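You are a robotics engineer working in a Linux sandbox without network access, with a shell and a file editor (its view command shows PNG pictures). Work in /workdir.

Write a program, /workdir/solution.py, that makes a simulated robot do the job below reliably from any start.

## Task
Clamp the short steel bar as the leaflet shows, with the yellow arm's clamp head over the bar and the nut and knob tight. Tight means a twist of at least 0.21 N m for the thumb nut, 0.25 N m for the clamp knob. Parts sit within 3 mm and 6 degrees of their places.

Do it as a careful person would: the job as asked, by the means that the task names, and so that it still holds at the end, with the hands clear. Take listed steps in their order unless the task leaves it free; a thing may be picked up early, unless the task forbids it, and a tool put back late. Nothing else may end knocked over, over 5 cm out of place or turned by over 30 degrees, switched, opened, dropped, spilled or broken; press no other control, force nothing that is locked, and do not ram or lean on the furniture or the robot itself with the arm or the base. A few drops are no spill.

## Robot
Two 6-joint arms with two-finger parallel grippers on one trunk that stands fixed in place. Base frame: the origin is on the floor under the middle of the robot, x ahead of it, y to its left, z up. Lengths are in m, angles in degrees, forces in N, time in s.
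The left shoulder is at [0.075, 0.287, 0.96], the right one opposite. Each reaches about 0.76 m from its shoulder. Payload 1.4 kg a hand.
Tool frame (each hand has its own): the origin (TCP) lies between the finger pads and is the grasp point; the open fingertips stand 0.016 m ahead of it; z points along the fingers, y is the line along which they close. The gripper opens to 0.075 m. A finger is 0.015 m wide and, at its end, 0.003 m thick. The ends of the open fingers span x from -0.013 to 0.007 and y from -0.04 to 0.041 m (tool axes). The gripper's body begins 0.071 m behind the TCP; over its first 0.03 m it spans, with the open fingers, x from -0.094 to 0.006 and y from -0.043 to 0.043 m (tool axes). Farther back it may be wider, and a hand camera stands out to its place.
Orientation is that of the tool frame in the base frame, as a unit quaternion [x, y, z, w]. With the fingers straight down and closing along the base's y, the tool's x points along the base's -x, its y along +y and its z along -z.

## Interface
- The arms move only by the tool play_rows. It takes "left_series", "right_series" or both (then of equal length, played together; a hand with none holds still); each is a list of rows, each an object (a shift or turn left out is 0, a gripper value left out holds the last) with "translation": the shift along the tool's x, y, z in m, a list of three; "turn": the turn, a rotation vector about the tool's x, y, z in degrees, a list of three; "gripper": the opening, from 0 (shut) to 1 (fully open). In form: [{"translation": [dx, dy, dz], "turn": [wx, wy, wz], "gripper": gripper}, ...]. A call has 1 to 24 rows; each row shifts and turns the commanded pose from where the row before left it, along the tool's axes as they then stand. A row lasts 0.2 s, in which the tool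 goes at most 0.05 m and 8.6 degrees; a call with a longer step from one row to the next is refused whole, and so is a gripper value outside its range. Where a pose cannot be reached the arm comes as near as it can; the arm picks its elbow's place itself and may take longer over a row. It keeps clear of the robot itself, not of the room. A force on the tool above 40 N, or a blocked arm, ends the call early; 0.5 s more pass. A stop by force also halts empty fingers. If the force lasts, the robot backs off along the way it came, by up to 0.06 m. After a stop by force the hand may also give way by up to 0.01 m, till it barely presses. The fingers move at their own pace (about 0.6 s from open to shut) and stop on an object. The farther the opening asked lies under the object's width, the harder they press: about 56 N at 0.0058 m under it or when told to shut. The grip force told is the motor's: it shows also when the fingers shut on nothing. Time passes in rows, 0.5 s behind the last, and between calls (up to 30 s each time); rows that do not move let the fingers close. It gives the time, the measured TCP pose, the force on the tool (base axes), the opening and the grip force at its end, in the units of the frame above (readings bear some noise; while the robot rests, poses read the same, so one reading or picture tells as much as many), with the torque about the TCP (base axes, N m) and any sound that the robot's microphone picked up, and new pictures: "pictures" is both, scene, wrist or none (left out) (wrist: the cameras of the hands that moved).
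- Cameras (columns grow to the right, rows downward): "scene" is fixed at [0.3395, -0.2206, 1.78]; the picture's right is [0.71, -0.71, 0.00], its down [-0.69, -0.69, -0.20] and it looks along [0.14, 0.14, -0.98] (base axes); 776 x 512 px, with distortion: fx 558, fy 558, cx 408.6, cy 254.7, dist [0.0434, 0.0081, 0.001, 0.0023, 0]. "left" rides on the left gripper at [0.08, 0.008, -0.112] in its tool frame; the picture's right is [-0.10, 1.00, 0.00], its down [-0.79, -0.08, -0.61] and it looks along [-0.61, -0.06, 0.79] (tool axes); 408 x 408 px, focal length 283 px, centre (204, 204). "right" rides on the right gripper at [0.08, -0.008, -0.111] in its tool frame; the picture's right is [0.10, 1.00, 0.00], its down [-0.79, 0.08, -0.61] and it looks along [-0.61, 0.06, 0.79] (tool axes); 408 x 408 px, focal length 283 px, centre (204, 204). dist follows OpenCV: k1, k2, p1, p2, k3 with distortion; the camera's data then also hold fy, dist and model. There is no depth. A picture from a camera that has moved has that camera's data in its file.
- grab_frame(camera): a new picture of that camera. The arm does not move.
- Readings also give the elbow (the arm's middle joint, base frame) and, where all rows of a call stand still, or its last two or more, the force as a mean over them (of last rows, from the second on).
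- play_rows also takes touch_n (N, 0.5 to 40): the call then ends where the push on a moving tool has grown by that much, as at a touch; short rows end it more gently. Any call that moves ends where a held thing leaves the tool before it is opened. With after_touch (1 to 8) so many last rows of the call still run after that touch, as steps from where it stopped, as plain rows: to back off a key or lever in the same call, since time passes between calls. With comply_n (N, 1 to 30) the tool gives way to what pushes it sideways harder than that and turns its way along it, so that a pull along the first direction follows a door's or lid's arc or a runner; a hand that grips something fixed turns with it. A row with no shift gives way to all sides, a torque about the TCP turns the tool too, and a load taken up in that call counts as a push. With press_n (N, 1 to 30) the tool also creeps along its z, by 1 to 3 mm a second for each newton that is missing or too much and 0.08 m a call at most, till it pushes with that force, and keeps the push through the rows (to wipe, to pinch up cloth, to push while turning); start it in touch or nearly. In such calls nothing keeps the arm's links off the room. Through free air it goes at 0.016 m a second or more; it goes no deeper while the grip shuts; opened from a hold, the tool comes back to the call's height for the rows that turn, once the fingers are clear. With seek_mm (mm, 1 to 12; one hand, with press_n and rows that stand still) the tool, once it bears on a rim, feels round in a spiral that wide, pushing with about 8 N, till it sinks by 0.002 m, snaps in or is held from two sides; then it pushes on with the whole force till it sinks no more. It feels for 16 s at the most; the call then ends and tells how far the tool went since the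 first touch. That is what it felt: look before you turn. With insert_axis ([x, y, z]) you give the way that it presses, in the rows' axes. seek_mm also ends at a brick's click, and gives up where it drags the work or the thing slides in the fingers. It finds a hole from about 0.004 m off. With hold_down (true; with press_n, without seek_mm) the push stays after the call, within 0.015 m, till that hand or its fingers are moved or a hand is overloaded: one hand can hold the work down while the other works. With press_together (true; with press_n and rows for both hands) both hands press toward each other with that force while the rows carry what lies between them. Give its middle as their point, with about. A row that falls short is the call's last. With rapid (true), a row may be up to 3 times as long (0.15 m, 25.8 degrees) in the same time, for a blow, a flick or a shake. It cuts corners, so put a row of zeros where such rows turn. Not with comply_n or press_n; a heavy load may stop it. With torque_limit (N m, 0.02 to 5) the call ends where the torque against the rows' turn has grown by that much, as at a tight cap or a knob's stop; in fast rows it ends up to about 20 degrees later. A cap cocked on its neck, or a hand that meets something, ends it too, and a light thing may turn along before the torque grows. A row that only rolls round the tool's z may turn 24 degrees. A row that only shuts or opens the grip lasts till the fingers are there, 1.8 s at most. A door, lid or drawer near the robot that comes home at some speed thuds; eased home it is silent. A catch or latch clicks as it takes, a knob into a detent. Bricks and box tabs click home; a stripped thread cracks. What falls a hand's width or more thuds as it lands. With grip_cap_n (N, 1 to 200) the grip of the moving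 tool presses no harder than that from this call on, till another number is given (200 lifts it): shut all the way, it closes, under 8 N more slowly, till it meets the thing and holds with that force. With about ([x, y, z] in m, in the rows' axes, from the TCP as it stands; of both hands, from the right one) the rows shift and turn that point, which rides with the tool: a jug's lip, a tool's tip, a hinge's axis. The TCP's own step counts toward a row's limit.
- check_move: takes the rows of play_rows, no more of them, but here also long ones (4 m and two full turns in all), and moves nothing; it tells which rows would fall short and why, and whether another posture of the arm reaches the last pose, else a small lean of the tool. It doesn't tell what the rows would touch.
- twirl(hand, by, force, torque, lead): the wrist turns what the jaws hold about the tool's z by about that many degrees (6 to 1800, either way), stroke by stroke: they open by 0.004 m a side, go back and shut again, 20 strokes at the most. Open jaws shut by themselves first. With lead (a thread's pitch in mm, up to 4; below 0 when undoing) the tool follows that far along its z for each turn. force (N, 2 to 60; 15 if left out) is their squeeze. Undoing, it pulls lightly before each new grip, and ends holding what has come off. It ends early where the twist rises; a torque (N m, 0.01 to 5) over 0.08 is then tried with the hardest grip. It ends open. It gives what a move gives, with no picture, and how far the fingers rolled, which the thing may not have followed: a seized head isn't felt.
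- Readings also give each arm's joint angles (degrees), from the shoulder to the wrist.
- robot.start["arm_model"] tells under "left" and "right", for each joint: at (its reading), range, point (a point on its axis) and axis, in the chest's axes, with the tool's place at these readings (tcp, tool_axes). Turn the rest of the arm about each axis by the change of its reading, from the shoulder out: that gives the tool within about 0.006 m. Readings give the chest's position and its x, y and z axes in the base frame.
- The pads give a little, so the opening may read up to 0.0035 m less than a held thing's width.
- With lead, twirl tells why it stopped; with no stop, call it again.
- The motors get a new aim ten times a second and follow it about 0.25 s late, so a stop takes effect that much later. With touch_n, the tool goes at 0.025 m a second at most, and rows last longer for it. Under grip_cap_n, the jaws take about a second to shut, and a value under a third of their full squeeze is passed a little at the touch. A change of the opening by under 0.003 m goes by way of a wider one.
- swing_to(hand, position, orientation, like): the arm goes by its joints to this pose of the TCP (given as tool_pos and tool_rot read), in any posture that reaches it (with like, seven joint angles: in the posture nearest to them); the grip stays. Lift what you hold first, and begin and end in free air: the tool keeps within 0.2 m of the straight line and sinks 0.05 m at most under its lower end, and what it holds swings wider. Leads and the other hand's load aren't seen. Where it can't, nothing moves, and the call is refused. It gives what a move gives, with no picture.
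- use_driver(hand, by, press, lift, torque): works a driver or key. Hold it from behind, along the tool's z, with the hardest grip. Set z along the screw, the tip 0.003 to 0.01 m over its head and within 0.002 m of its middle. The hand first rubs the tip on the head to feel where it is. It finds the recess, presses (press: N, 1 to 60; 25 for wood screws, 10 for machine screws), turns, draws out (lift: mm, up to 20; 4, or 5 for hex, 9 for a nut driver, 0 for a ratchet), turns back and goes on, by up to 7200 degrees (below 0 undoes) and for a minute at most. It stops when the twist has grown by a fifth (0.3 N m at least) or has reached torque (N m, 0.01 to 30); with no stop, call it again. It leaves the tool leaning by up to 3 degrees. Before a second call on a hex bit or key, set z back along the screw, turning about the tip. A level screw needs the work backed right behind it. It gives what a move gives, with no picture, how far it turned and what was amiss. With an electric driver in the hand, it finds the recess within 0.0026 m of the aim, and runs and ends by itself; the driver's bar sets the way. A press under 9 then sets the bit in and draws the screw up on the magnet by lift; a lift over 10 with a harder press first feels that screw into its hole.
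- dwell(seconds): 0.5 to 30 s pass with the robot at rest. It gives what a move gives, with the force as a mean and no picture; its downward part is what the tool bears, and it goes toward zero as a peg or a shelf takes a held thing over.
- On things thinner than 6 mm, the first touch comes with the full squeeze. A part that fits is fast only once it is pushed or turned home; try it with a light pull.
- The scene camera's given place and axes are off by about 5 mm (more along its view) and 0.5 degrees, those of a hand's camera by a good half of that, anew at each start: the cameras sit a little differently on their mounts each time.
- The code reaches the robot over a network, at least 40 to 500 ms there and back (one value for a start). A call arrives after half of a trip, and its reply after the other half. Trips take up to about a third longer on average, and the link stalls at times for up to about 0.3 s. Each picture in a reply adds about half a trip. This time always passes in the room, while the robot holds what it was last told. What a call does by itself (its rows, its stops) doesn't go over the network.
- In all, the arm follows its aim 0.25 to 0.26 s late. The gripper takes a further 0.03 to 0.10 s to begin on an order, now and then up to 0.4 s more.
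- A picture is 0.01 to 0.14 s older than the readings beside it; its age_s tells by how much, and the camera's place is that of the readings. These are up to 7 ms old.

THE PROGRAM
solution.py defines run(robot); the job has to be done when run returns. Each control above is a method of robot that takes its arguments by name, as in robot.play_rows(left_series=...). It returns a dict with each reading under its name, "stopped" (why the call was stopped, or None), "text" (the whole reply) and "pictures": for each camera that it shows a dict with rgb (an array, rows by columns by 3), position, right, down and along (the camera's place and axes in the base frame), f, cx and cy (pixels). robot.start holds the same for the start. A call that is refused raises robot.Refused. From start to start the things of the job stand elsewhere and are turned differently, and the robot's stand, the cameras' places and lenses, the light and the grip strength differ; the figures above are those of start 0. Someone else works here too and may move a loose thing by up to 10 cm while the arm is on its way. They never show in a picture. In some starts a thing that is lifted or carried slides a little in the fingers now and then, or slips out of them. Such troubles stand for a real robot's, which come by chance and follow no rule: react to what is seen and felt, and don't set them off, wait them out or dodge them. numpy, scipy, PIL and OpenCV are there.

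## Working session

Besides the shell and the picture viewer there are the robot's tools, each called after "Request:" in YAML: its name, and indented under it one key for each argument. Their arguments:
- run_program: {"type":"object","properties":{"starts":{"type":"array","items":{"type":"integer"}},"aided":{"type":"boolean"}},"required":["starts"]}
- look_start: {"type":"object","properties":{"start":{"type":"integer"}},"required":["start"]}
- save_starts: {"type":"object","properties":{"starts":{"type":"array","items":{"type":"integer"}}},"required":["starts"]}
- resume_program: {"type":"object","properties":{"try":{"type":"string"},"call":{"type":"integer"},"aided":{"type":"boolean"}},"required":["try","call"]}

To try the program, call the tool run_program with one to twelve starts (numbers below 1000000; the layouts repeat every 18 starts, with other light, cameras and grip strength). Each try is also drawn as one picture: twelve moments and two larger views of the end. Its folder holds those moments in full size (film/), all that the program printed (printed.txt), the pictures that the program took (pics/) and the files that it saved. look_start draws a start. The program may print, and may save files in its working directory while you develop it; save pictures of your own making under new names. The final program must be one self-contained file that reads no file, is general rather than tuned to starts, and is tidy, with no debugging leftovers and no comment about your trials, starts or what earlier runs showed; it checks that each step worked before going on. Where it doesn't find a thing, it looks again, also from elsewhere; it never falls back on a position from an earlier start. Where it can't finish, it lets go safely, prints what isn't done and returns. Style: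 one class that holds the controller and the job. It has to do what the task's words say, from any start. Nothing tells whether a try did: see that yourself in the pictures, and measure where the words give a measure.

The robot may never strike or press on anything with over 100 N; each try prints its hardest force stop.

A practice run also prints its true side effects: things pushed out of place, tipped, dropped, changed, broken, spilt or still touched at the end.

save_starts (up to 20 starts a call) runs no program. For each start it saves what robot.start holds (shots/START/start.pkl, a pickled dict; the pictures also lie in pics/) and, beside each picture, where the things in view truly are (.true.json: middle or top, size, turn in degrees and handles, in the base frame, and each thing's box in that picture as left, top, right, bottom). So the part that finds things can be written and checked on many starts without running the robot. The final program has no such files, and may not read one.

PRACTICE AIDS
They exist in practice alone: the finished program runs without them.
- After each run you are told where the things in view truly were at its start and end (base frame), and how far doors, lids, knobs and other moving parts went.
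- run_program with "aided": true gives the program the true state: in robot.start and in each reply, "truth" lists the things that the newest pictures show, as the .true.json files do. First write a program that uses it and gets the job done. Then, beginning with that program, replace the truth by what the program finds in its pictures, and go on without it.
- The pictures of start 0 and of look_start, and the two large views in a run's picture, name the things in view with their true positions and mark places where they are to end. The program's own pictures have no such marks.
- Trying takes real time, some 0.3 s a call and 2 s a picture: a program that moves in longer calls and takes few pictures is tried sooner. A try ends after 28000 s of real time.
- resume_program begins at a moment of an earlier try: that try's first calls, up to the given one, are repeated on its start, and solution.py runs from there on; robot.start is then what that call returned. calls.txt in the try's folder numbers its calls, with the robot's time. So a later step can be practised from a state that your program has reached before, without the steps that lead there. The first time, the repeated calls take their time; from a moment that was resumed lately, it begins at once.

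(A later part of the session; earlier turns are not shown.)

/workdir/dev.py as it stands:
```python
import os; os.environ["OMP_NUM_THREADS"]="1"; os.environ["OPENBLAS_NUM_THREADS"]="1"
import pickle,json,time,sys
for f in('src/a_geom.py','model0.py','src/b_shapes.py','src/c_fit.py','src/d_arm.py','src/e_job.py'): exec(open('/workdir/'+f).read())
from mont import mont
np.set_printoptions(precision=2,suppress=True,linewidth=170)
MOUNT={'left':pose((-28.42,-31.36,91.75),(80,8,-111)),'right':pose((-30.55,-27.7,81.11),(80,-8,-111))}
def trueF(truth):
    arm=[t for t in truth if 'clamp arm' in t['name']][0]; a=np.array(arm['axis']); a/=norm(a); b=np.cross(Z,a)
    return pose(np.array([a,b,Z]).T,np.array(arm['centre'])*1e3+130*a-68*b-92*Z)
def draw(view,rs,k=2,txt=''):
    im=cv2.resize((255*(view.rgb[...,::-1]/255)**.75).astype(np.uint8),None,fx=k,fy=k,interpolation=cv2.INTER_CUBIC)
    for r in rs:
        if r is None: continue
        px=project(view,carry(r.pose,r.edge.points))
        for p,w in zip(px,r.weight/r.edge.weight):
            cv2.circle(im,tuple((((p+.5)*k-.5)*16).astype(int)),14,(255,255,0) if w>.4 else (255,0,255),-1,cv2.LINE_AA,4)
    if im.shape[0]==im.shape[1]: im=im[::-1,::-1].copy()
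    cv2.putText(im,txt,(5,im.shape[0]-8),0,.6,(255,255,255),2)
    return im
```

```bash
cd /workdir && ls && wc -l src/* && cat cfg.py && cat build && cat stub.py && cat harness.py
```

```text
__pycache__
ba.py
base.py
build
cams.pkl
cfg.py
col.py
crop.py
dev.py
e.py
ed.py
ev
fing.pkl
g.py
guard.pkl
harness.py
hues.pkl
kin.py
lay.py
m
model0.py
mont.py
o
obs.pkl
pics
rect.py
runs
shots
sm
solution.py
src
start0
stub.py
t.py
t10.py
t11.py
t12.py
t13.py
t14.py
t15.py
t16.py
t17.py
t18.py
t19.py
t2.py
t20.py
t21.py
t22.py
t23.py
t24.py
t25.py
t26.py
t27.py
t28.py
t29.py
t3.py
t4.py
t5.py
t6.py
t7.py
t8.py
t9.py
tq
v
zoom.py
  157 src/a_geom.py
  126 src/b_shapes.py
  256 src/c_fit.py
   62 src/d_arm.py
 1086 src/e_job.py
 1687 total
START=int(os.getcwd().split('start')[-1])
def job(s):
    s.rng=np.random.default_rng(START)
    s.drops={'end stop':1,'thumb nut':1,'steel bar':1,'index pin':1,'ram':1,'clamp knob':1}
    s.work()
#!/bin/bash
# build: solution.py from src
python3 - <<'P'
t='\n\n\n'.join(open('/workdir/src/'+f).read().strip('\n') for f in('a_geom.py','b_shapes.py','c_fit.py','d_arm.py','e_job.py'))+'\n'
open('/workdir/solution.py','w').write(t)
P
import sys; sys.path.insert(0,'/workdir')
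from harness import run
"""Development wrapper: logs, overlay pictures, checkpoints.  cfg.py says what to do."""
from dev import *
import functools, traceback
class Proxy:
    def __init__(s, robot, log): s.r=robot; s.start=robot.start; s.Refused=robot.Refused; s.n=0; s.log=log
    def __getattr__(s,k):
        f=getattr(s.r,k)
        def g(**kw):
            try: r=f(**kw)
            except s.Refused as e: s.log(f'REFUSED {k} {e}'); raise
            s.n+=1; s.truth=r.get('truth'); r['_call']=k; r['_kw']=kw; return r
        return g
def fmt(x):
    if isinstance(x,np.ndarray):
        if x.shape==(4,4): return '<%.1f %.1f %.1f y%.0f t%.0f>'%(*x[:3,3],heading(x[:3,0]),np.degrees(np.arccos(min(1,abs(x[2,2])))))
        return str(x.round(1)) if x.size<9 else '[..]'
    if isinstance(x,Record):
        if hasattr(x,'name'): return x.name
        if hasattr(x,'direct'): return f'move({x.hand.name} lean{x.grip.lean} w{x.grip.width} cost{x.cost:.1f} to{fmt(x.target)} {"direct" if x.direct else "relay"})'
        if hasattr(x,'way'): return f'rake({x.hand.name} cost{x.cost:.1f} way{fmt(x.way)} {fmt(x.tool)})'
        if hasattr(x,'sweep'): return f'stroke({x.hand.name} cost{x.cost:.1f} sweep{x.sweep} {fmt(x.tool)})'
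        if hasattr(x,'share'): return 'fit(%.2f %.0f)'%(x.share,getattr(x,'matched',0))
        return 'rec'
    if isinstance(x,float): return '%.2f'%x
    if isinstance(x,(list,tuple)): return '['+','.join(fmt(i) for i in x[:4])+']'
    if callable(x): return 'fn'
    return str(x)
NAMES={'steel bar':'short steel bar','ram':'small ram'}
QUIET={'take','told_tool','shoulder','misreading','tool','mount','camera','angles','sensitivity','learn','bodies','own_bodies','surroundings','view','masks','sight','leeway','levelled','coverage','try_pose','floor','headings','obstacles','gaps','costs','grasps','play','glide','line','new_hand','part','spot','jaws','slide','load','holding','carried','ways','rest_height','guesses','other','observe','lead','coax','check_grip','lose','base','hops','sits','scrub','move_part','let_go','bring','release','gauge','height','swing','swung','swept','fits_at','steps','work','fit_in','run_down','loosely','perches','approach'}
class Dev(BarClamp):
    def __init__(s,robot,verbose=1):
        s.f=open('out.txt','w',buffering=1); s.g=open('replies.txt','w',buffering=1); s.depth=0; s.F=None; s.truth={}; s.verbose=verbose; s.base_n=0; s.t0=time.process_time()
        os.makedirs('dbg',exist_ok=True); os.makedirs('ck',exist_ok=True)
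        super().__init__(Proxy(robot,s.log))
    def log(s,*a): print(' '*s.depth+' '.join(fmt(x) for x in a),file=s.f)
    def n(s): return s.robot.n+s.base_n
    def overlay(s,h):
        v=h.view; k=2
        im=cv2.resize((255*(v.rgb[...,::-1]/255)**.75).astype(np.uint8),None,fx=k,fy=k,interpolation=cv2.INTER_CUBIC)
        bs=s.surroundings(h); up=s.camera(h)[2,:3]
        for i,(so,T) in enumerate(bs):
            if not len(so) or so[0].colour=='hand': continue
            try: e=outline(v,so,T,bs[:i]+bs[i+1:],up)
            except Exception: continue
            for p in project(v,carry(T,e.points)): cv2.circle(im,tuple((((p+.5)*k-.5)*16).astype(int)),12,(255,255,0),-1,cv2.LINE_AA,4)
        im=im[::-1,::-1].copy(); cv2.putText(im,f'{s.n()} {h.name}',(5,20),0,.7,(255,255,255),2)
        cv2.imwrite(f'dbg/{s.n():04d}{h.name[0]}.jpg',im)
        s.save(f'v{s.n():04d}{h.name[0]}',h)
    def take(s,r):
        if hasattr(s,'parts'):
            s.n_=s.robot.n; s.robot.n-=1
            for h in s.hands:
                if h.view is not None: s.overlay(h)
            s.robot.n=s.n_
        super().take(r)
        tr=s.robot.truth if s.robot.n else r.get('truth')
        if tr:
            th=tr['things'] if isinstance(tr,dict) else tr
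            if s.F is None and any('clamp arm' in t['name'] and t['now']==0 for t in th): s.F=trueF(th)
            s.truth=th
        if '_call' in r and not r.get('_seen'):
            r['_seen']=True; print('#',s.n(),r['_call'],json.dumps(r['_kw'],default=str)[:3000],'\n',r['text'],file=s.g)
            extra=[l for l in r['text'].split('\n') if 'joints allow' not in l and 'head pan' not in l and 'stops so far' not in l and not l.startswith(('clock','left_','right_','chest')) and l.strip() and 'picture' not in l.lower()]
            kw={k:v for k,v in r['_kw'].items() if k not in('left_series','right_series','pictures','position','orientation','hand','camera')}
            if r['stopped'] or kw or s.verbose>=2 or r['_call'] not in ('play_rows','grab_frame'):
                hn=r['_kw'].get('hand') or r['_kw'].get('camera') or ('left' if 'left_series' in r['_kw'] else 'right'); h=s.hands[hn=='right']
                s.log(f'#{s.n()} {r["_call"]}',kw or '',s.tool(h),'F',np.array(r[hn+'_wrist_force']),'w%.1f'%h.opening,r['stopped'] or '',' | '.join(extra)[:300])
            elif extra: s.log(f'#{s.n()}',' | '.join(extra)[:200])
        return r
    def true_error(s,part,T):
        """estimate minus truth"""
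        if s.F is None: return ''
        c=carry(T,part.kind.middle); ts=[t for t in s.truth if t['name']==NAMES.get(part.name,part.name)]
        if not ts: return ''
        t=min(ts,key=lambda t:norm(carry(inv(s.F),np.array(t['centre'])*1e3)-c)); tc=carry(inv(s.F),np.array(t['centre'])*1e3)
        return 'true %s y%.0f t%d err %s'%(tc.round(1),wrapped(t['yaw']-heading(s.F[:3,0])),t['tilt'],(c-tc).round(1))
    def accept(s,h,p,f):
        super().accept(h,p,f); s.log('=',p,p.pose,'up%.0f sh%.2f cov%.2f ev%.0f'%(np.degrees(np.arccos(p.pose[2,2].clip(-1,1))),f.share,f.cover.share,f.evidence),s.true_error(p,p.pose))
    def play(s,h,path,*a,**k):
        todo=getattr(s,'drops',{})
        if h.held and len(path)>=6 and not k.get('torque_limit') and todo.get(h.held.part.name) and s.rng.random()<.6:
            todo[h.held.part.name]-=1; n=s.rng.integers(3,len(path)+1); poses=frames([h.aim,*path[:n]])[-1]
            rows=[r for A,B in zip(poses,poses[1:]) for r in rows_between(A,B)][:22]; h.aim=path[n-1]
            rows[-2]['gripper']=1.; s.take(s.robot.play_rows(**{h.name+'_series':rows},pictures='none')); s.anchor(h)
            s.log('FORCED DROP',h.held.part,s.load(h)); s.check_grip(h,False)
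        q=h.angles; r=super().play(h,path,*a,**k)
        if getattr(s,'cinching',None) is not None: s.log(f'cinch #{s.n()} M',str(np.array(s.reply[h.name+'_moment'])),'F',np.array(s.reply[h.name+'_wrist_force']),'hd %.1f'%heading(s.tool(h)[:3,1]))
        if s.verbose==1.5: s.log(f'#{s.n()}',s.tool(h)[:3,3],'aim-q',str((path[-1]-h.angles).round(2)),'dq',str((h.angles-q).round(2)),'F',np.array(s.reply[h.name+'_wrist_force']))
        return r
    def learn(s,h,f,where,*a):
        t=s.tool(h); super().learn(h,f,where,*a)
        if not a: s.log('fix',f,'tool moved',s.tool(h)[:3,3]-t[:3,3])
    def sight_load(s,h,*a,**k):
        r=super().sight_load(h,*a,**k); T=s.camera(h)@h.held.seen
        s.log('load',T,'inhand',twist_between(inv(h.held.grip.tool),s.mount(h)@h.held.seen),'w%.1f'%h.opening,s.true_error(h.held.part,T)); return r
    def gauge(s,h,solids,where,axis):
        r=super().gauge(h,solids,where,axis); t=''
        if solids is CARRIAGE: t=[round(x['now']*1e3-130,2) for x in s.truth if 'clamp arm' in x['name']]
        else: t=s.true_error([p for p in s.parts if p.kind.solids is solids][0],r)
        s.log(f'gauge @{s.n()}',where[:3,3],'->',r[:3,3],'MISSED' if r is where else '',t); return r
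    def sits(s,h,p,goal):
        r=super().sits(h,p,goal); m=pose(at=p.kind.middle); f=s.sight(h,p.kind.solids,goal,spread(3,2,m),3)
        s.log(f'sits {r} @{s.n()}',f,f and twist_between(goal@m,s.camera(h)@f.pose@m),s.true_error(p,goal)); return r
    def scrub(s,h,goal,depth,*a):
        n=s.n(); r=super().scrub(h,goal,depth,*a); s.log(f'scrub {r} {s.n()-n} steps @{s.n()} depth {depth:.1f}',(s.load(h)-goal)[:3,3]); return r
    def steps(s):
        def go(name,f):
            try: f()
            except Exception as e: s.log('Trouble',e) if isinstance(e,Trouble) else s.log(traceback.format_exc()); raise
            s.mark(name.replace(' ','_'))
        every=[(name,functools.partial(go,name,f)) for name,f in super().steps()]
        return [x for i,x in enumerate(every) if i in getattr(s,'only',range(99))]
    def cinch(s,part,stroke,seat):
        s.cinching=part; s.log('stroke',stroke.hand,'q',stroke.hand.angles)
        try: return super().cinch(part,stroke,seat)
        finally: s.cinching=None
    def save(s,name,viewer=None):
        def hand(h):
            d=dict(vars(h))
            d['view']=None if h is not viewer else Record(**{k:(v.astype(np.float16) if k=='rgb' else v) for k,v in vars(h.view).items() if k!='masks'})
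            if h.held: d['held']=dict(vars(h.held),part=[p is h.held.part for p in s.parts].index(True))
            return d
        d={k:v for k,v in vars(s).items() if k not in('f','g','robot','hands','parts','reply','depth','verbose','t0','frame','cinching','rng')}
        d.update(base_n=s.n(),_hands=[hand(h) for h in s.hands],_parts=[{k:v for k,v in vars(p).items() if k!='kind'} for p in s.parts],_frame=len(s.frame))
        pickle.dump(d,open(f'ck/{name}.pkl','wb'))
    def restore(s,path):
        d=pickle.load(open(path,'rb'))
        for p,q in zip(s.parts,d.pop('_parts')): vars(p).update(q)
        for h,q in zip(s.hands,d.pop('_hands')):
            vars(h).update(q)
            if h.view is not None: h.view.rgb=h.view.rgb.astype(np.float32)
            if h.held: h.held=Record(**dict(q['held'],part=s.parts[q['held']['part']]))
        n=d.pop("_frame"); d.pop("base",0); vars(s).update(d)
        s.frame=[] if not n else FIXTURE if s.carriage is not None else FIXTURE+carriage_solids(s.station)
    def mark(s,name):
        s.save(name); s.log(f'=== CHECKPOINT {name} call {s.n()} clock {s.reply["clock"]} cpu {time.process_time()-s.t0:.0f}')
def wrap(name,f):
    @functools.wraps(f)
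    def g(s,*a,**k):
        s.log(f'>{name}',*a,*[f'{x}={fmt(y)}' for x,y in k.items()],f'@{s.n()}') if name not in BRIEF else None
        s.depth+=1; t=time.process_time()
        try: r=f(s,*a,**k)
        finally: s.depth-=1
        t=time.process_time()-t
        if name in BRIEF:
            if name=='settle': s.log(f'settle {r} @{s.n()}',s.tool(a[0])[:3,3]-a[1][:3,3])
            elif name=='travel': s.log(f'travel @{s.n()}',a[0],a[1],r)
            elif r is False or t>3: s.log(name,*a[1:2],r,f'@{s.n()} {t:.1f}s')
        elif r is not None or t>3: s.log(f'<{name}',r,f'{t:.1f}s')
        return r
    return g
BRIEF={'settle','travel','accept','sight_fixture','sight_fingers','track','sight_load','scan','anchor','park'}
for name,f in vars(BarClamp).items():
    if callable(f) and not isinstance(f,staticmethod) and not name.startswith('_') and name not in QUIET: setattr(Dev,name,wrap(name,getattr(Dev,name)))
def offline(path):
    class R: start=pickle.load(open('/workdir/shots/0/start.pkl','rb')); Refused=Exception
    cwd=os.getcwd(); os.makedirs('/tmp/off',exist_ok=True); os.chdir('/tmp/off'); s=Dev(R()); os.chdir(cwd); s.f=sys.stdout
    if path: s.restore(path)
    return s
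def run(robot):
    g=dict(globals()); exec(open('/workdir/cfg.py').read(),g)
    start=robot.start
    if g.get('RESUME'):
        class R:
            start=pickle.load(open('/workdir/shots/0/start.pkl','rb')); Refused=robot.Refused
            def __getattr__(s,k): return getattr(robot,k)
        s=Dev(R(),g.get('VERBOSE',1)); s.restore(g['RESUME']); s.reply=start
    else: s=Dev(robot,g.get('VERBOSE',1))
    try: g['job'](s)
    except Exception: s.log(traceback.format_exc()); print(traceback.format_exc().strip().split("\n")[-1][:200])
    for h in s.hands:
        if h.view is not None: s.overlay(h)
    s.mark('end')
```

```bash
cd /workdir && cat src/a_geom.py src/b_shapes.py
```

```text
"""Builds the bar clamp as its leaflet shows.

Lengths are in mm and angles in degrees.  A pose is a 4 x 4 matrix; a twist is a small turn followed
by a small shift, six numbers in the axes of the pose that it changes.
"""
from contextlib import suppress
from functools import partial
from itertools import takewhile
from types import SimpleNamespace as Record

import cv2
import numpy as np
from numpy.linalg import inv, norm
from scipy.ndimage import gaussian_filter1d
from scipy.optimize import least_squares
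from scipy.spatial import ConvexHull
from scipy.spatial.transform import Rotation

X, Y, Z = np.eye(3)


# ---------------------------------------------------------------- poses

def pose(turn=(0, 0, 0), at=(0, 0, 0)):
    """A pose from a rotation (matrix or vector) and a place."""
    T = np.eye(4)
    T[:3, :3] = turn if np.ndim(turn) == 2 else cv2.Rodrigues(np.radians(np.array(turn, float)))[0]
    T[:3, 3] = at
    return T


def shift(x=0.0, y=0.0, z=0.0):
    return pose(at=(x, y, z))


def twisted(T, twist):
    return T @ pose(twist[:3], twist[3:])


def twist_between(A, B):
    D = inv(A) @ B
    return np.r_[Rotation.from_matrix(D[:3, :3]).as_rotvec(degrees=True), D[:3, 3]]


def carry(T, points):
    """Points given in the frame T, or in each of a stack of frames."""
    turned_points = np.asarray(points, float) @ np.swapaxes(T[..., :3, :3], -1, -2)
    return turned_points + (T[:3, 3] if T.ndim == 2 else T[..., None, :3, 3])


def adjoint(T):
    """Takes twists in the axes of T to the axes that T is given in."""
    R = T[:3, :3]
    return np.block([[R, np.zeros((3, 3))], [np.radians(np.cross(T[:3, 3], R.T).T), R]])


def spread(turn, move, about=np.eye(4)):
    """The covariance of a twist that scatters so much in the axes of the pose `about`."""
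    A = adjoint(about)
    return A @ np.diag(np.r_[np.ones(3) * turn, np.ones(3) * move] ** 2) @ A.T


def heading(vector):
    return np.degrees(np.arctan2(vector[1], vector[0]))


def wrapped(angle, period=360):
    return (angle + period / 2) % period - period / 2


def about(axis, angle):
    """A clockwise turn round the upright axis of a pose."""
    return axis @ pose(Z * -angle) @ inv(axis)


def lattice(*axes):
    return np.stack(np.meshgrid(*axes, indexing="ij"), -1).reshape(-1, len(axes)).astype(float)


# ---------------------------------------------------------------- convex solids

def solid(corners, colour, step=3.0):
    """The hull of some corners, with its faces and with points along its edges."""
    corners = np.asarray(corners, float)
    hull = ConvexHull(corners)
    _, first, face = np.unique(hull.equations.round(4) + 0.0, axis=0, return_index=True, return_inverse=True)
    face = face.ravel()
    points, tangents, sides = [], [], []
    for i, (triangle, neighbours) in enumerate(zip(hull.simplices, hull.neighbors)):
        for k, j in enumerate(neighbours):
            if face[i] < face[j]:
                a, b = corners[np.delete(triangle, k)]
                n = max(1, round(norm(b - a) / step))
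                points += [a + (b - a) * (m + 0.5) / n for m in range(n)]
                tangents += [(b - a) / norm(b - a)] * n
                sides += [(face[i], face[j])] * n
    planes, sides = hull.equations[first], np.array(sides)
    middle = (corners.min(0) + corners.max(0)) / 2
    return Record(corners=corners, colour=colour, planes=planes, middle=middle, half=corners.max(0) - middle,
                  radius=norm(corners - middle, axis=1).max(), points=np.array(points),
                  tangents=np.array(tangents), sides=sides,
                  sharp=(planes[sides[:, 0], :3] * planes[sides[:, 1], :3]).sum(1) < 0.85)


def box(xs, ys, zs, colour, step=3.0):
    return solid(lattice(xs, ys, zs), colour, step)


def turned(profile, colour, at=(0, 0), lying=False, facets=24):
    """A round solid from (radius, height) pairs, upright or lying along y."""
    angle = np.arange(facets) * 2 * np.pi / facets
    corners = np.vstack([np.c_[at[0] + 1.005 * r * np.cos(angle), at[1] + 1.005 * r * np.sin(angle),
                               np.full(facets, h)] for r, h in profile])
    return solid(corners[:, [0, 2, 1]] if lying else corners, colour, 2.5)


def disc(radius, height, colour, at=(0, 0)):
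    """A flat round mark, as the mouth of a hole."""
    return turned([(radius, height - 0.3), (radius, height + 0.05)], colour, at, facets=16)


def cast(bodies, rays):
    """Follows rays from the camera into (solids, pose) pairs: depth, colour and normal of the first hit."""
    depth = np.full(len(rays), np.inf)
    colours = np.full(len(rays), "", object)
    normals = np.zeros((len(rays), 3))
    length = norm(rays, axis=1)
    for solids, T in bodies:
        eye, local = inv(T)[:3, 3], rays @ T[:3, :3]
        for s in solids:
            to = s.middle - eye
            near = np.flatnonzero(to @ to - (np.maximum(local @ to, 0) / length) ** 2 < s.radius ** 2)
            if len(near):
                slope = local[near] @ s.planes[:, :3].T + 1e-12
                reach = -(s.planes[:, :3] @ eye + s.planes[:, 3]) / slope
                entries = np.where(slope < 0, reach, -np.inf)
                entry = entries.max(1)
                hit = (entry < np.where(slope > 0, reach, np.inf).min(1)) & (entry > 1) & (entry < depth[near])
                depth[near[hit]], colours[near[hit]] = entry[hit], s.colour
                normals[near[hit]] = s.planes[entries[hit].argmax(1), :3] @ T[:3, :3].T
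    return depth, colours, normals


def room(points, bodies):
    """How far points lie outside the boxes round the solids of (solids, pose) pairs; 90 at the most."""
    flat, least = np.float32(points.reshape(-1, 3).T.copy()), np.full(points.size // 3, 90, np.float32)
    for solids, T in bodies if points.size else []:
        back = np.float32(inv(T))
        local = back[:3, :3] @ flat + back[:3, 3:]
        for s in solids:
            middle, half = np.float32(s.middle)[:, None], np.float32(s.half)[:, None]
            beyond = np.abs(local - middle) - half
            most = beyond.max(0)
            near = np.flatnonzero(most < least)
            outside = np.maximum(beyond.take(near, 1), 0)
            least[near] = np.minimum(least[near], np.sqrt((outside * outside).sum(0)) + np.minimum(most[near], 0))
    return least.reshape(points.shape[:-1])
# ---------------------------------------------------------------- what the things look like
# The fixture's frame lies on the table under the clamp head's working place: x along the bridge, y toward it.
# A part's frame lies in the middle of its underside.

COLOURS = {"": (70, 85, 64), "plate": (95, 88, 73), "red": (138, 38, 20), "yellow": (175, 150, 8),
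           "white": (175, 160, 135), "dark": (42, 40, 36), "steel": (140, 135, 113), "wood": (122, 88, 50),
           "blue": (30, 60, 100), "orange": (185, 70, 20), "brass": (150, 110, 30), "cherry": (170, 43, 26),
           "hand": (45, 43, 40), "finger": (55, 52, 48), "hole": (0, 0, 0)}
PLATE_TOP, PARKED, PIN_HOLE, DOWEL, STUD = 12, -131, 115.2, -78, -110
HANDLE = (0, 55, 92)
STOP_TOP, CRADLE = 38, 7.7


def fixture_solids():
    solids = [box((-190, 90), (-135, 135), (0, PLATE_TOP), "plate", 4),
              box((-142.6, -57.7), (-115.3, -95.4), (11, 12.1), "dark"),
              turned([(3.5, 11), (3.5, 25), (2.5, 26)], "steel", (0, DOWEL), facets=16),
              turned([(3.85, 11), (3.85, 46), (2.85, 47)], "steel", (0, STUD), facets=16),
              box((-190, 90), (100.1, 130.3), (78.6, 104), "red", 4), disc(4.5, 104, "hole", (0, PIN_HOLE))]
    solids += [box(xs, (100.1, 130.3), (11, 79.6), "red", 4) for xs in ((-190, -160.3), (60.3, 90))]
    for x, y in lattice((-172.5, 72.5), (-117.5, 70)):
        solids += [turned([(8.3, 11), (8.3, 13)], "white", (x, y), facets=16),
                   solid([(x + 6.7 * np.cos(a), y + 6.7 * np.sin(a), z)
                          for a in np.radians(np.arange(40, 400, 60)) for z in (12, 17.6)], "dark")]
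    for side in (-1, 1):
        solids.append(box((24.3 * side, 27.9 * side), (99.9, 130.5), (79.6, 104.2), "white"))
        for y in (-38, 38):
            solids += [box((23.15 * side, 27.8 * side), (y - 17.7, y + 17.7), (11, 16.4), "plate"),
                       box((-27.8, 27.8), (y + 13.15 * side, y + 17.7 * side), (11, 16.4), "plate")]
    return solids


def carriage_solids(x=0):
    return [box((x - 23.9, x + 23.9), (91.5, 139), (71, 116.2), "yellow"), disc(4.5, 116.2, "hole", (x, PIN_HOLE)),
            box((x - 11.4, x + 11.4), (10, 100), (79.5, 101.4), "yellow"),
            turned([(19.8, 72.8), (19.8, 104.5)], "yellow", (x, 0), facets=32),
            turned([(11.85, 103.5), (11.85, 115.3), (10.35, 116.8)], "steel", (x, 0)), disc(8.4, 116.8, "hole", (x, 0))]


def finger_solids(opening, colour, pad=0):
    """Both fingers in the tool's frame, made thicker all round by `pad`."""
    levels = [(16.3 + pad, -6, 5.3, 3), (-13.3, -27.7, 7.6, 6.6), (-49.9, -45, 11.6, 17.7), (-70, -60, 14, 24)]
    return [solid([(x, side * (opening / 2 + y), z) for z, back, front, thick in pair
                   for x in (back - pad, front + pad) for y in (-pad, thick + pad)], colour, 2 + 50 * pad)
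            for side in (-1, 1) for pair in zip(levels, levels[1:])]


FIXTURE, CARRIAGE = fixture_solids(), carriage_solids()
BENCH = [box((-2000, 2000), (-2000, 2000), (-100, 0), "", 2000)]
TRUNK = [box((-300, x), ys, (791, z), "hand", 2000)
         for x, ys, z in ((155, (-419, 419), 859), (100, (245, 335), 1020), (100, (-335, -245), 1020))]
HAND = [box((-100, 115), (-70, 70), (-260, 20), "", 2000)]
STAGING = [(-75, -65), (-135, -75), (-165, -55), (-245, -110), (-330, -50), (145, -85), (145, 60)]
PALM = [box((-100, 14), (-75, 75), (-105, -63), "hand", 200)]
PAD = np.array([-1.5, 0, 8])
LEANS = range(-180, 180, 5)


def hand_balls(opening):
    """Balls (x, y, z, radius) that take in a hand with its camera and wrist, in the tool's frame."""
    fingers = [(x, side * (opening / 2 + thick / 2), z, radius)
               for z, back, front, thick, radius in ((15, -4.5, 4, 3, 2), (8, -10, 4.5, 4, 3), (0, -15, 4, 5, 4),
                                                     (-12, -23, 4, 7, 6), (-25, -28, 4, 11, 9), (-40, -33, 3, 15, 13))
               for x in np.linspace(back, front, 3) for side in (-1, 1)]
    fingers += [(x, side * (opening / 2 + 11), -57, 14) for x in range(-78, 6, 20) for side in (-1, 1)]
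    palm = [(*p, 18) for p in lattice(range(-80, 0, 24), (-28, 0, 28), (-80,))]
    stalk = [(x, 0, -120, 13) for x in (15, 40, 62)] + [(87, y, -120, 15) for y in (-7, 7)]
    wrist = [(-44, 0, z, radius) for z, radius in ((-115, 36), (-150, 44), (-190, 48), (-235, 48))]
    return np.array(fingers + palm + stalk + wrist)


def grip(point, closing, lean, width):
    """A way to hold a part: the pads at a point, closing level along a heading, the fingers leaning from upright."""
    tool = pose(Z * (closing - 90), point) @ pose(Y * (180 - lean)) @ pose(at=-PAD)
    return Record(tool=tool, lean=lean, width=width, point=np.array(point, float))


def kind(colour, weight, solids, rests, styles, spin=None, reversible=False):
    """A kind of part: the ways it can lie on a level face, and the ways to hold it.

    It looks the same after a half turn, after any turn about its axis `spin`, and upside down if it is reversible."""
    corners = np.vstack([s.corners for s in solids])
    low, high = corners.min(0), corners.max(0)
    middle = pose(at=(low + high) / 2)
    turns = [pose(), pose(Z * 180)] if spin is None else [pose(spin * angle) for angle in range(0, 360, 10)]
    turns = np.array([middle @ turn @ pose(X * flip) @ inv(middle) for flip in (0, 180)[:1 + reversible] for turn in turns])
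    rests = [shift(z=-carry(pose(turn), corners)[:, 2].min()) @ pose(turn) for turn in rests]
    grips = [grip(point, closing, lean, width) for point, closing, width in styles for lean in LEANS]
    return Record(colour=colour, weight=weight, solids=solids, turns=turns, rests=rests, grips=grips, corners=corners,
                  tools=turns @ np.reshape([g.tool for g in grips], (-1, 1, 4, 4)), middle=middle[:3, 3], size=high - low,
                  coloured=[s for s in solids if s.colour == colour], round=spin is Z, contrast=0.5 if colour == "steel" else 1)


def part_kinds():
    vee = [solid([(side * x, y, z) for y in (-12.2, 12.2)
                  for x, z in ((0, 0.5), (22.2, 0.5), (22.2, 29.9), (17.6, 29.9), (0, 12.3))], "blue", 2) for side in (-1, 1)]
    stop = [box((-14, 14), (-32, 32), (0, 26), "orange", 2)] + [disc(4.9, z, "hole", (0, y)) for y in (-16, 16) for z in (0.25, 26)]
    nut = [turned([(13.7, 4.2), (13.7, 15)], "brass"), turned([(8.6, 0), (8.6, 4.5)], "brass"),
           disc(4.4, 15, "hole"), disc(4.6, 0.25, "hole")]
    bar = [turned([(11.5, -60), (12.45, -59), (12.45, 59), (11.5, 60)], "steel", (0, 12.5), lying=True)]
    pin = [turned([(9.8, 30), (10.8, 31), (10.8, 48), (8.8, 50)], "cherry"),
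           turned([(2.9, 0), (3.9, 1.5), (3.9, 31)], "steel", facets=16)]
    ram = [turned([(6, 0), (7, 1), (7, 71), (6, 72)], "steel", facets=16)]
    knob = [turned([(20, 0), (20, 20)], "dark", facets=32), turned([(18.8, 19), (18.8, 27.3)], "dark", facets=32),
            disc(12.5, 0.25, "hole")]
    upright, side, end, over = 0 * X, X * 90, Y * 90, X * 180
    return {"vee block": kind("blue", 1.8, vee, [upright, side, end, over],
                              [((0, 0, 18), 0, 45), ((0, 0, 13), 0, 45), ((14, 0, 18), 90, 25), ((-14, 0, 18), 90, 25)]),
            "end stop": kind("orange", 2.0, stop, [upright, side, end],
                             [((0, 0, 15), 0, 28), ((0, 16, 17), 0, 28), ((0, -16, 17), 0, 28), ((0, 0, 17), 90, 64)],
                             reversible=True),
            "thumb nut": kind("brass", 0.6, nut, [upright, side, over], [((0, 0, z), 0, 27) for z in (11.5, 15, 3.5)], Z),
            "steel bar": kind("steel", 4.5, bar, [upright], [((0, 0, 12.5), 0, 25)], Y, reversible=True),
            "index pin": kind("cherry", 0.3, pin, [side, X * 77, over], [((0, 0, z), 0, 22) for z in (43, 37)], Z),
            "ram": kind("steel", 0.8, ram, [side, upright], [((0, y, 66), 0, 14) for y in (0, 4)], Z, reversible=True),
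            "clamp knob": kind("dark", 0.6, knob, [upright, side, over], [((0, 0, z), 0, 40) for z in (14, 24)], Z),
            "holder": kind("wood", 0, [box((-50, 50), (-16, 16), (0, 32), "wood")], [upright], [])}


def restings(kind, rests, point, step):
    """The poses of a part that lies in one of some ways over a point of a level face, its heading in steps."""
    for rest in rests:
        upright = abs(rest[2, 2]) > 0.9
        for yaw in [0] if kind.round and upright else range(0, 180 if upright else 360, step):
            where = pose(Z * yaw) @ rest
            yield shift(*(point - carry(where, kind.middle))[:2], point[2]) @ where
```

```bash
cd /workdir && cat src/c_fit.py src/d_arm.py
```

```text
# ---------------------------------------------------------------- fitting shapes to pictures

EDGE_NOISE = 1.0  # pixels
SIZE_NOISE = 0.2  # mm that a body may look larger or smaller than it is, and so nearer or farther


def view_of(picture):
    """A picture with its lens distortion taken out, and the camera's pose as the robot tells it."""
    f, centre = picture["f"], np.array([picture["cx"], picture["cy"]]) - 0.5
    rgb = np.ascontiguousarray(picture["rgb"])
    if "dist" in picture:
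        lens = np.array([[f, 0, centre[0]], [0, picture["fy"], centre[1]], [0, 0, 1]])
        plain = np.array([[f, 0, centre[0]], [0, f, centre[1]], [0, 0, 1]])
        rgb = cv2.undistort(rgb, lens, np.array(picture["dist"], float), None, plain)
    axes = Rotation.from_matrix(np.c_[picture["right"], picture["down"], picture["along"]]).as_matrix()
    return Record(rgb=cv2.GaussianBlur(rgb.astype(np.float32), (0, 0), 0.6), f=f, centre=centre,
                  size=np.array(rgb.shape[1::-1]), told=pose(axes, 1000 * np.array(picture["position"])))


def project(view, points):
    return points[..., :2] / np.maximum(points[..., 2:], 1) * view.f + view.centre


def rays_through(view, pixels):
    return np.c_[(pixels - view.centre) / view.f, np.ones(len(pixels))]


def within(view, pixels, margin=0):
    return ((pixels >= margin) & (pixels <= view.size - 1 - margin)).all(-1)


def sample(image, pixels):
    pixels = pixels.astype(np.float32)
    return cv2.remap(image, pixels[..., 0], pixels[..., 1], cv2.INTER_LINEAR, borderMode=cv2.BORDER_REPLICATE)


def tone(rgb):
    """Log colour as brightness, red against green, and blue against both."""
    return np.log(rgb + 12) @ np.array([[0.5, 1.2, -0.5], [0.6, -1.2, -0.5], [0.2, 0.0, 1.0]], np.float32)


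def flow(view, T, points):
    """Pixels of a body's points, and how they move with a twist of the body."""
    c = carry(T, points)
    lens = np.zeros((len(c), 2, 3))
    lens[:, 0, 0] = lens[:, 1, 1] = view.f / c[:, 2]
    lens[:, :, 2] = -view.f * c[:, :2] / c[:, 2:] ** 2
    along = lens @ T[:3, :3]
    return project(view, c), np.concatenate([np.radians(np.cross(points[:, None], along)), along], 2)


def outline(view, solids, T, others, up):
    """The edge points of a body that a camera can see, with the step of colour to expect at each."""
    eye = inv(T)[:3, 3]
    keep = []
    for s in solids:
        facing = (s.planes[:, :3] @ eye + s.planes[:, 3] > 0)[s.sides]
        keep.append((facing[:, 0] != facing[:, 1]) | (s.sharp & facing[:, 0]))
    index = np.flatnonzero(np.concatenate(keep))
    points, tangents = (np.vstack([getattr(s, k) for s in solids])[index] for k in ("points", "tangents"))
    c = carry(T, points)
    pixels = project(view, c)
    along = project(view, carry(T, points + tangents)) - pixels
    ok = np.flatnonzero((c[:, 2] > 20) & within(view, pixels, 4) & (norm(along, axis=1) * c[:, 2] > 0.2 * view.f))
    index, points, c, pixels, along = index[ok], points[ok], c[ok], pixels[ok], along[ok]
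    across = along[:, ::-1] * (1, -1) / norm(along, axis=1)[:, None]
    probes = np.vstack([pixels + k * across for k in (0, -1, 1, -3, 3)])
    depth, colours, normals = cast([(solids, T)] + others, rays_through(view, probes))
    colours, light = colours.reshape(5, -1), (normals @ up).reshape(5, -1)
    light[colours == ""] = 1
    shades = np.array([COLOURS[k] for k in colours[1:3].ravel()]).reshape(2, -1, 3) * (0.55 + 0.45 * light[1:3, :, None])
    shades = tone(np.where((colours[1:3] == "hole")[..., None], 0.35 * shades[::-1], shades))
    step = shades[1] - shades[0]
    normals = normals.reshape(5, -1, 3)
    grazing = ((normals[1:3] * c).sum(2) > -0.4 * norm(c, axis=1)) & (colours[1:3] != "")
    unsure = (norm(step, axis=1) < 0.2) | (grazing | np.isin(colours[1:3], ("steel", "finger"))).any(0)
    step[norm(step, axis=1) < 0.2] = X
    ok = ((depth[:len(c)] > c[:, 2] - 0.8) & ~(colours == "hand").any(0)
          & ((colours[1] != colours[2]) | ((normals[1] * normals[2]).sum(1) < 0.8)))
    return Record(index=index[ok], points=points[ok], across=across[ok], unsure=unsure[ok],
                  step=step[ok], colours=colours[1:3, ok],
                  weight=np.minimum(1, norm(along[ok], axis=1) * 0.75))


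def likeness(steps, expected, unsure):
    """From 0 to 1: how well steps of colour that are seen agree with those expected."""
    size = norm(steps, axis=-1)
    trust = np.where(norm(expected[..., 1:], axis=-1, keepdims=True) > 0.15, np.float32([0.25, 1, 1]), np.float32(1))
    steps, expected = steps * trust, expected * trust
    cosine = (steps * expected).sum(-1) / (norm(steps, axis=-1) * norm(expected, axis=-1) + 1e-6)
    cosine = np.where(unsure, np.maximum(np.maximum(cosine, -0.85 * cosine), 0.7), np.maximum(cosine, 0.3))
    return cosine ** 3 * size ** 2 / (size ** 2 + 0.12 ** 2)


def edges_near(view, edge, pixels, reach):
    """Looks across each edge point for steps in the picture: their offsets and their likeness."""
    offsets = np.arange(-reach - 2, reach + 2.01, 0.5)
    line = pixels[:, None] + offsets[:, None] * edge.across[:, None]
    beside = edge.across[:, None, ::-1] * (1, -1)
    profile = sum(sample(view.rgb, line + k * beside) for k in (-1.2, 0, 1.2)) / 3
    slope = norm(profile[:, 4:] - profile[:, :-4], axis=2)
    before, peak, after = slope[:, :-2], slope[:, 1:-1], slope[:, 2:]
    tones = tone(profile)
    score = likeness(tones[:, 6:] - tones[:, :-6], edge.step[:, None], edge.unsure[:, None])
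    score *= (peak > before) & (peak >= after)
    found = offsets[3:-3] + 0.25 * np.clip((after - before) / (2 * peak - before - after + 1e-9), -1, 1)
    best = np.argsort(-score, 1)[:, :max(2, int(reach // 2))]
    return np.take_along_axis(found, best, 1), np.take_along_axis(score, best, 1)


def refine(view, edge, T, prior, firmness, widths):
    """Draws a body's edges onto those in the picture, looking less and less widely."""
    for width in widths:
        pixels, motion = flow(view, T, edge.points)
        J = np.einsum("ni,nij->nj", edge.across, motion)
        found, score = edges_near(view, edge, pixels, np.ceil(2.5 * width))
        off, twist = twist_between(prior, T), np.zeros(6)
        away = edge.points.mean(0) - inv(T)[:3, 3]
        depth = np.r_[0, 0, 0, away] * SIZE_NOISE / norm(edge.points.std(0))
        for _ in range(4):
            miss = found - (J @ twist)[:, None]
            belief = score * np.exp(-0.5 * (miss / width) ** 2)
            total = belief.sum(1)
            aim = (belief * found).sum(1) / (total + 1e-9)
            weight = edge.weight * total / (total + 0.25)
            info = (J.T * weight) @ J / (EDGE_NOISE * max(1, width)) ** 2
            pull = (J.T * weight) @ aim / (EDGE_NOISE * max(1, width)) ** 2
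            blur = np.eye(6) - np.outer(info @ depth, depth) / (1 + depth @ info @ depth)
            info, pull = blur @ info, blur @ pull
            twist = np.linalg.solve(info + firmness, pull - firmness @ off)
        T = twisted(T, twist)
    off = off + twist
    matched = edge.weight @ belief.max(1)
    return Record(pose=T, info=info, matched=matched, share=matched / edge.weight.sum(), edge=edge,
                  merit=matched - off @ firmness @ off, aim=aim - J @ twist, weight=weight)


def likely_poses(view, edge, T, covariance, count):
    """Tries many poses round T against a blurred chart of the picture's edges and gives the best few."""
    pick = np.unique(np.linspace(0, len(edge.points) - 1, 300).astype(int))
    pixels, motion = flow(view, T, edge.points[pick])
    tones = cv2.resize(tone(view.rgb), None, fx=0.5, fy=0.5, interpolation=cv2.INTER_AREA)
    low = np.maximum((pixels.min(0) / 2 - 40).astype(int), 0)
    high = (pixels.max(0) / 2 + 40).astype(int)
    slopes = [cv2.Sobel(tones[low[1]:high[1], low[0]:high[0]], -1, *d, ksize=1) for d in ((1, 0), (0, 1))]
    sector = np.round(np.arctan2(edge.across[pick, 1], edge.across[pick, 0]) / (np.pi / 6))
    trend = np.sign(edge.step[pick]) * (np.abs(edge.step[pick]) > (0.35, 0.18, 0.3))
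    _, first, kind = np.unique(np.c_[sector % 12, trend, edge.unsure[pick]], axis=0, return_index=True,
                               return_inverse=True)
    charts = []
    for k in pick[first]:
        cos, sin = edge.across[k].tolist()
        steps, side = cos * slopes[0] + sin * slopes[1], cos * slopes[1] - sin * slopes[0]
        power = (steps ** 2).sum(2)
        chart = likeness(steps, edge.step[k].astype(np.float32), edge.unsure[k]) \
            * (power / (power + (side ** 2).sum(2) + 1e-6)) ** 3
        chart = cv2.GaussianBlur(cv2.dilate(chart.astype(np.float32), np.ones((3, 3))), (0, 0), 1.0)
        charts.append(np.pad(chart - cv2.blur(chart, (15, 15)) * 0.7, 1))
    charts, firmness = np.array(charts), inv(covariance)

    def merit(twists):
        at = ((pixels + np.einsum("nij,kj->kni", motion, twists, optimize=True)) / 2 - low + 1.25).astype(int)
        at = np.clip(at, 0, np.array(charts.shape[:0:-1]) - 1)
        return charts[kind.ravel(), at[..., 1], at[..., 0]] @ edge.weight[pick] \
            - 0.3 * ((twists @ firmness) * twists).sum(1)

    draw, root = np.random.default_rng(0), np.linalg.cholesky(covariance)
    twists = 1.3 * draw.standard_normal((4000, 6)) @ root.T
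    grain = np.linalg.cholesky(inv(firmness + np.einsum("nij,nik->jk", motion, motion) / len(pick) / 3 ** 2))
    twists = twists[np.argsort(-merit(twists))[:40]]
    for scale in (1, 0.8, 0.6, 0.4):
        tries = twists[:, None] + scale * draw.standard_normal((40, 30, 6)) @ grain.T
        tries[:, 0] = twists
        twists = tries[np.arange(40), merit(tries.reshape(-1, 6)).reshape(40, 30).argmax(1)]
    chosen = []
    for twist in twists[np.argsort(-merit(twists))]:
        if len(chosen) < count and all(norm(motion @ (twist - other), axis=1).mean() > 3 for other in chosen):
            chosen.append(twist)
    return [twisted(T, twist) for twist in chosen]


def fit(view, solids, prior, covariance, others, up, search=0):
    """The pose of a body in the camera's axes, near a prior one; None if too little of it is in view."""
    edge, firmness = outline(view, solids, prior, others, up), inv(covariance)
    if len(edge.points) < 8:
        return None
    starts = [prior] + (likely_poses(view, edge, prior, covariance, search) if search else [])
    best = max((refine(view, edge, T, prior, firmness, (4, 2.5, 1.5, 1)) for T in starts), key=lambda r: r.merit)
    edge = outline(view, solids, best.pose, others, up)
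    if len(edge.points) < 8:
        return None
    return refine(view, edge, best.pose, prior, firmness, (2, 1.2, 0.8))


# ---------------------------------------------------------------- telling things by colour

# Ranges of red against green and of blue against both.  They overlap, since gloss washes each paint toward grey.
HUES = {"table": (-0.6, -0.125, -0.35, 0.2), "grey": (-0.125, 0.3, -0.35, 0.25), "blue": (-2, 0, 0.2, 2),
        "red": (0.6, 3, -1.2, 0), "cherry": (0.6, 3, -2, 0), "orange": (0.46, 1.2, -3, -0.25),
        "yellow": (-0.2, 0.5, -4, -0.9), "brass": (-0.05, 0.6, -1.5, -0.72), "wood": (0.02, 0.55, -0.8, -0.28)}


def colour_masks(view):
    """Which pixels show which colour; the grey of the gripper at the picture's lower edge sets the balance."""
    tones = tone(view.rgb)
    red, blue = np.moveaxis(tones[..., 1:] - np.median(tones[-40:, 130:-130, 1:], axis=(0, 1)), 2, 0)
    masks = {name: (a < red) & (red <= b) & (c < blue) & (blue <= d) for name, (a, b, c, d) in HUES.items()}
    ground = np.median(tones[..., 0][masks["table"]]) if masks["table"].sum() > 500 else np.median(tones[..., 0])
    masks["dark"] = (masks["grey"] | masks["table"]) & (tones[..., 0] < ground - 0.7)
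    masks["bright"] = masks["grey"] & (tones[..., 0] > ground + 0.6)
    masks["steel"] = masks["grey"]
    return masks


def silhouette(view, bodies, grow=0):
    """The pixels that (solids, pose) pairs cover."""
    mask = np.zeros(view.size[::-1], np.uint8)
    for solids, T in bodies:
        for s in solids:
            corners = carry(T, s.points if len(s.points) > 24 else s.corners)
            if (corners[:, 2] > 10).sum() > 2:
                pixels = np.clip(project(view, corners[corners[:, 2] > 10]), -5000, 5000)
                cv2.fillConvexPoly(mask, cv2.convexHull(pixels.round().astype(np.int32)), 1)
    return cv2.dilate(mask, np.ones((2 * grow + 1,) * 2, np.uint8)) > 0


def on_level(view, camera, pixels, height):
    """Where the rays through pixels meet a level plane; far away for those that rise."""
    rays = rays_through(view, pixels) @ camera[:3, :3].T
    return camera[:3, 3] + rays * ((height - camera[2, 3]) / np.minimum(rays[:, 2:], -1e-3))


def guess_fixture(view, masks, camera):
    """The level pose that lays the red bridge, the yellow arm and the grey plate best on their colours, and how well."""
    rows, columns = np.nonzero(masks["red"])
    seeds = np.unique((on_level(view, camera, np.c_[columns, rows], 95)[:, :2] / 10).round(), axis=0) * 10
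    seeds = seeds[norm(seeds - camera[:2, 3], axis=1) < 700]
    if not len(seeds):
        return 0, None
    seeds = seeds[::1 + len(seeds) // 200]
    marks = [("red", 2, lattice(np.r_[-175, -90:90:25], (PIN_HOLE,), (92,))),
             ("red", -1, lattice(range(-175, 90, 40), (PIN_HOLE - 60, PIN_HOLE + 50), (104,))),
             ("yellow", 3, lattice((PARKED,), range(0, 130, 20), (92,))),
             ("grey", 0.5, lattice(range(-170, 90, 60), (-120, -70, -20), (PLATE_TOP,))),
             ("table", 0.5, lattice((-215, 115), range(-120, 90, 50), (0,)))]
    turns = np.array([pose(Z * yaw) @ shift(-x, -PIN_HOLE) for yaw in range(0, 360, 5) for x in (-70, 40)])
    poses = np.repeat(turns[None], len(seeds), 0)
    poses[..., :2, 3] += seeds[:, None]
    poses, score = poses.reshape(-1, 4, 4), 0
    for colour, weight, points in marks:
        chart = cv2.GaussianBlur(np.pad(masks[colour].astype(np.float32), 1), (0, 0), 2.5)
        pixels = np.clip(project(view, carry(inv(camera) @ poses, points)) + 1.5, 0, view.size + 1).astype(int)
        score = score + weight * (chart[pixels[..., 1], pixels[..., 0]] * within(view, pixels - 1)).sum(1)
    return score.max(), poses[score.argmax()]
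# ---------------------------------------------------------------- an arm's geometry

AXES = np.array([Z, Y, Y, Y, X, Z])
LINKS = np.array([(20, 0, 0), (0, 0, 264), (0, 0, 252.25), (0, 0, 73.7), (0, 0, 0), (44, 0, 166.4)])
SPINS = [np.pad(np.cross(np.eye(3), axis), (0, 1)) for axis in AXES]
REACHES = [pose(at=link) for link in LINKS]
SOFTNESS = np.degrees(1 / np.array([80, 80, 80, 14, 11, 10]))  # degrees that a joint gives for each N m
FRICTION = np.array([0.25, 0.9, 0.7, 0.6, 0.4, 0.35])  # degrees that a moving joint trails its aim
RANGES = np.array([(-140, 140), (-85, 115), (0, 158), (-72, 99), (-85, 85), (-115, 115)])


def frames(angles):
    """From the shoulder: the frame of each joint and, last, that of the tool; also for a stack of postures."""
    turn = np.radians(np.asarray(angles, float).T)[..., None, None]
    chain = [np.broadcast_to(np.eye(4), turn.shape[1:-2] + (4, 4))]
    for spin, link, angle in zip(SPINS, REACHES, turn):
        chain.append(chain[-1] @ (np.eye(4) + np.sin(angle) * spin + (1 - np.cos(angle)) * (spin @ spin)) @ link)
    return np.array(chain)


def angles_for(T):
    """The joint angles for tool poses given from the shoulder; a pose out of reach gives a straight elbow."""
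    x, z = T[..., :3, 0], T[..., :3, 2]
    wrist = T[..., :3, 3] - T[..., :3, :3] @ LINKS[5]
    swing = np.arctan2(wrist[..., 1], wrist[..., 0])
    out = np.stack([np.cos(swing), np.sin(swing), 0 * swing], -1)
    pitch = np.arctan2((z * out).sum(-1), z[..., 2]) % (2 * np.pi)
    upper, fore, short = LINKS[1:4, 2]
    r = (wrist * out).sum(-1) - LINKS[0, 0] - short * np.sin(pitch)
    h = wrist[..., 2] - short * np.cos(pitch)
    elbow = np.arccos(np.clip((r * r + h * h - upper ** 2 - fore ** 2) / (2 * upper * fore), -1, 1))
    lift = np.arctan2(r, h) - np.arctan2(fore * np.sin(elbow), upper + fore * np.cos(elbow))
    unrolled = np.cos(pitch)[..., None] * out - np.sin(pitch)[..., None] * Z
    return np.degrees(np.stack([swing, lift, elbow, pitch - lift - elbow, np.arcsin(np.cross(z, out)[..., 2]),
                                np.arctan2((np.cross(unrolled, x) * z).sum(-1), (unrolled * x).sum(-1))], -1))


def off_body(tools):
    """How far tool poses, as the robot reads them, are from those that it refuses for meeting its own body."""
    balls = hand_balls(75)
    return (room(carry(tools, balls[:, :3]), [(TRUNK, np.eye(4))]) - balls[:, 3]).min(-1)


def jacobian(chain):
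    """The twist of the tool for a degree of each joint."""
    tool = inv(chain[-1])
    return np.array([adjoint(tool @ joint)[:, :3] @ axis for joint, axis in zip(chain, AXES)]).T


def leverage(chain, force, torque=0 * Z):
    """The torque on each joint, in N m, of a force and a torque at the tool, both in the shoulder's axes."""
    axes, arms = np.einsum("nij,nj->ni", chain[:6, :3, :3], AXES), (chain[6, :3, 3] - chain[:6, :3, 3]) / 1000
    return (axes * (np.cross(arms, force) + torque)).sum(1)


def rows_between(A, B):
    """As few rows as will take the tool from one pose to another."""
    whole = twist_between(A, B)
    count = 1 + int(max(norm(whole[:3]) / 8.4, norm(whole[3:]) / 49))
    poses = [twisted(A, whole * i / count) for i in range(count + 1)]
    twists = [twist_between(*pair) for pair in zip(poses, poses[1:])]
    return [{"turn": twist[:3].tolist(), "translation": (twist[3:] / 1000).tolist()} for twist in twists]
```

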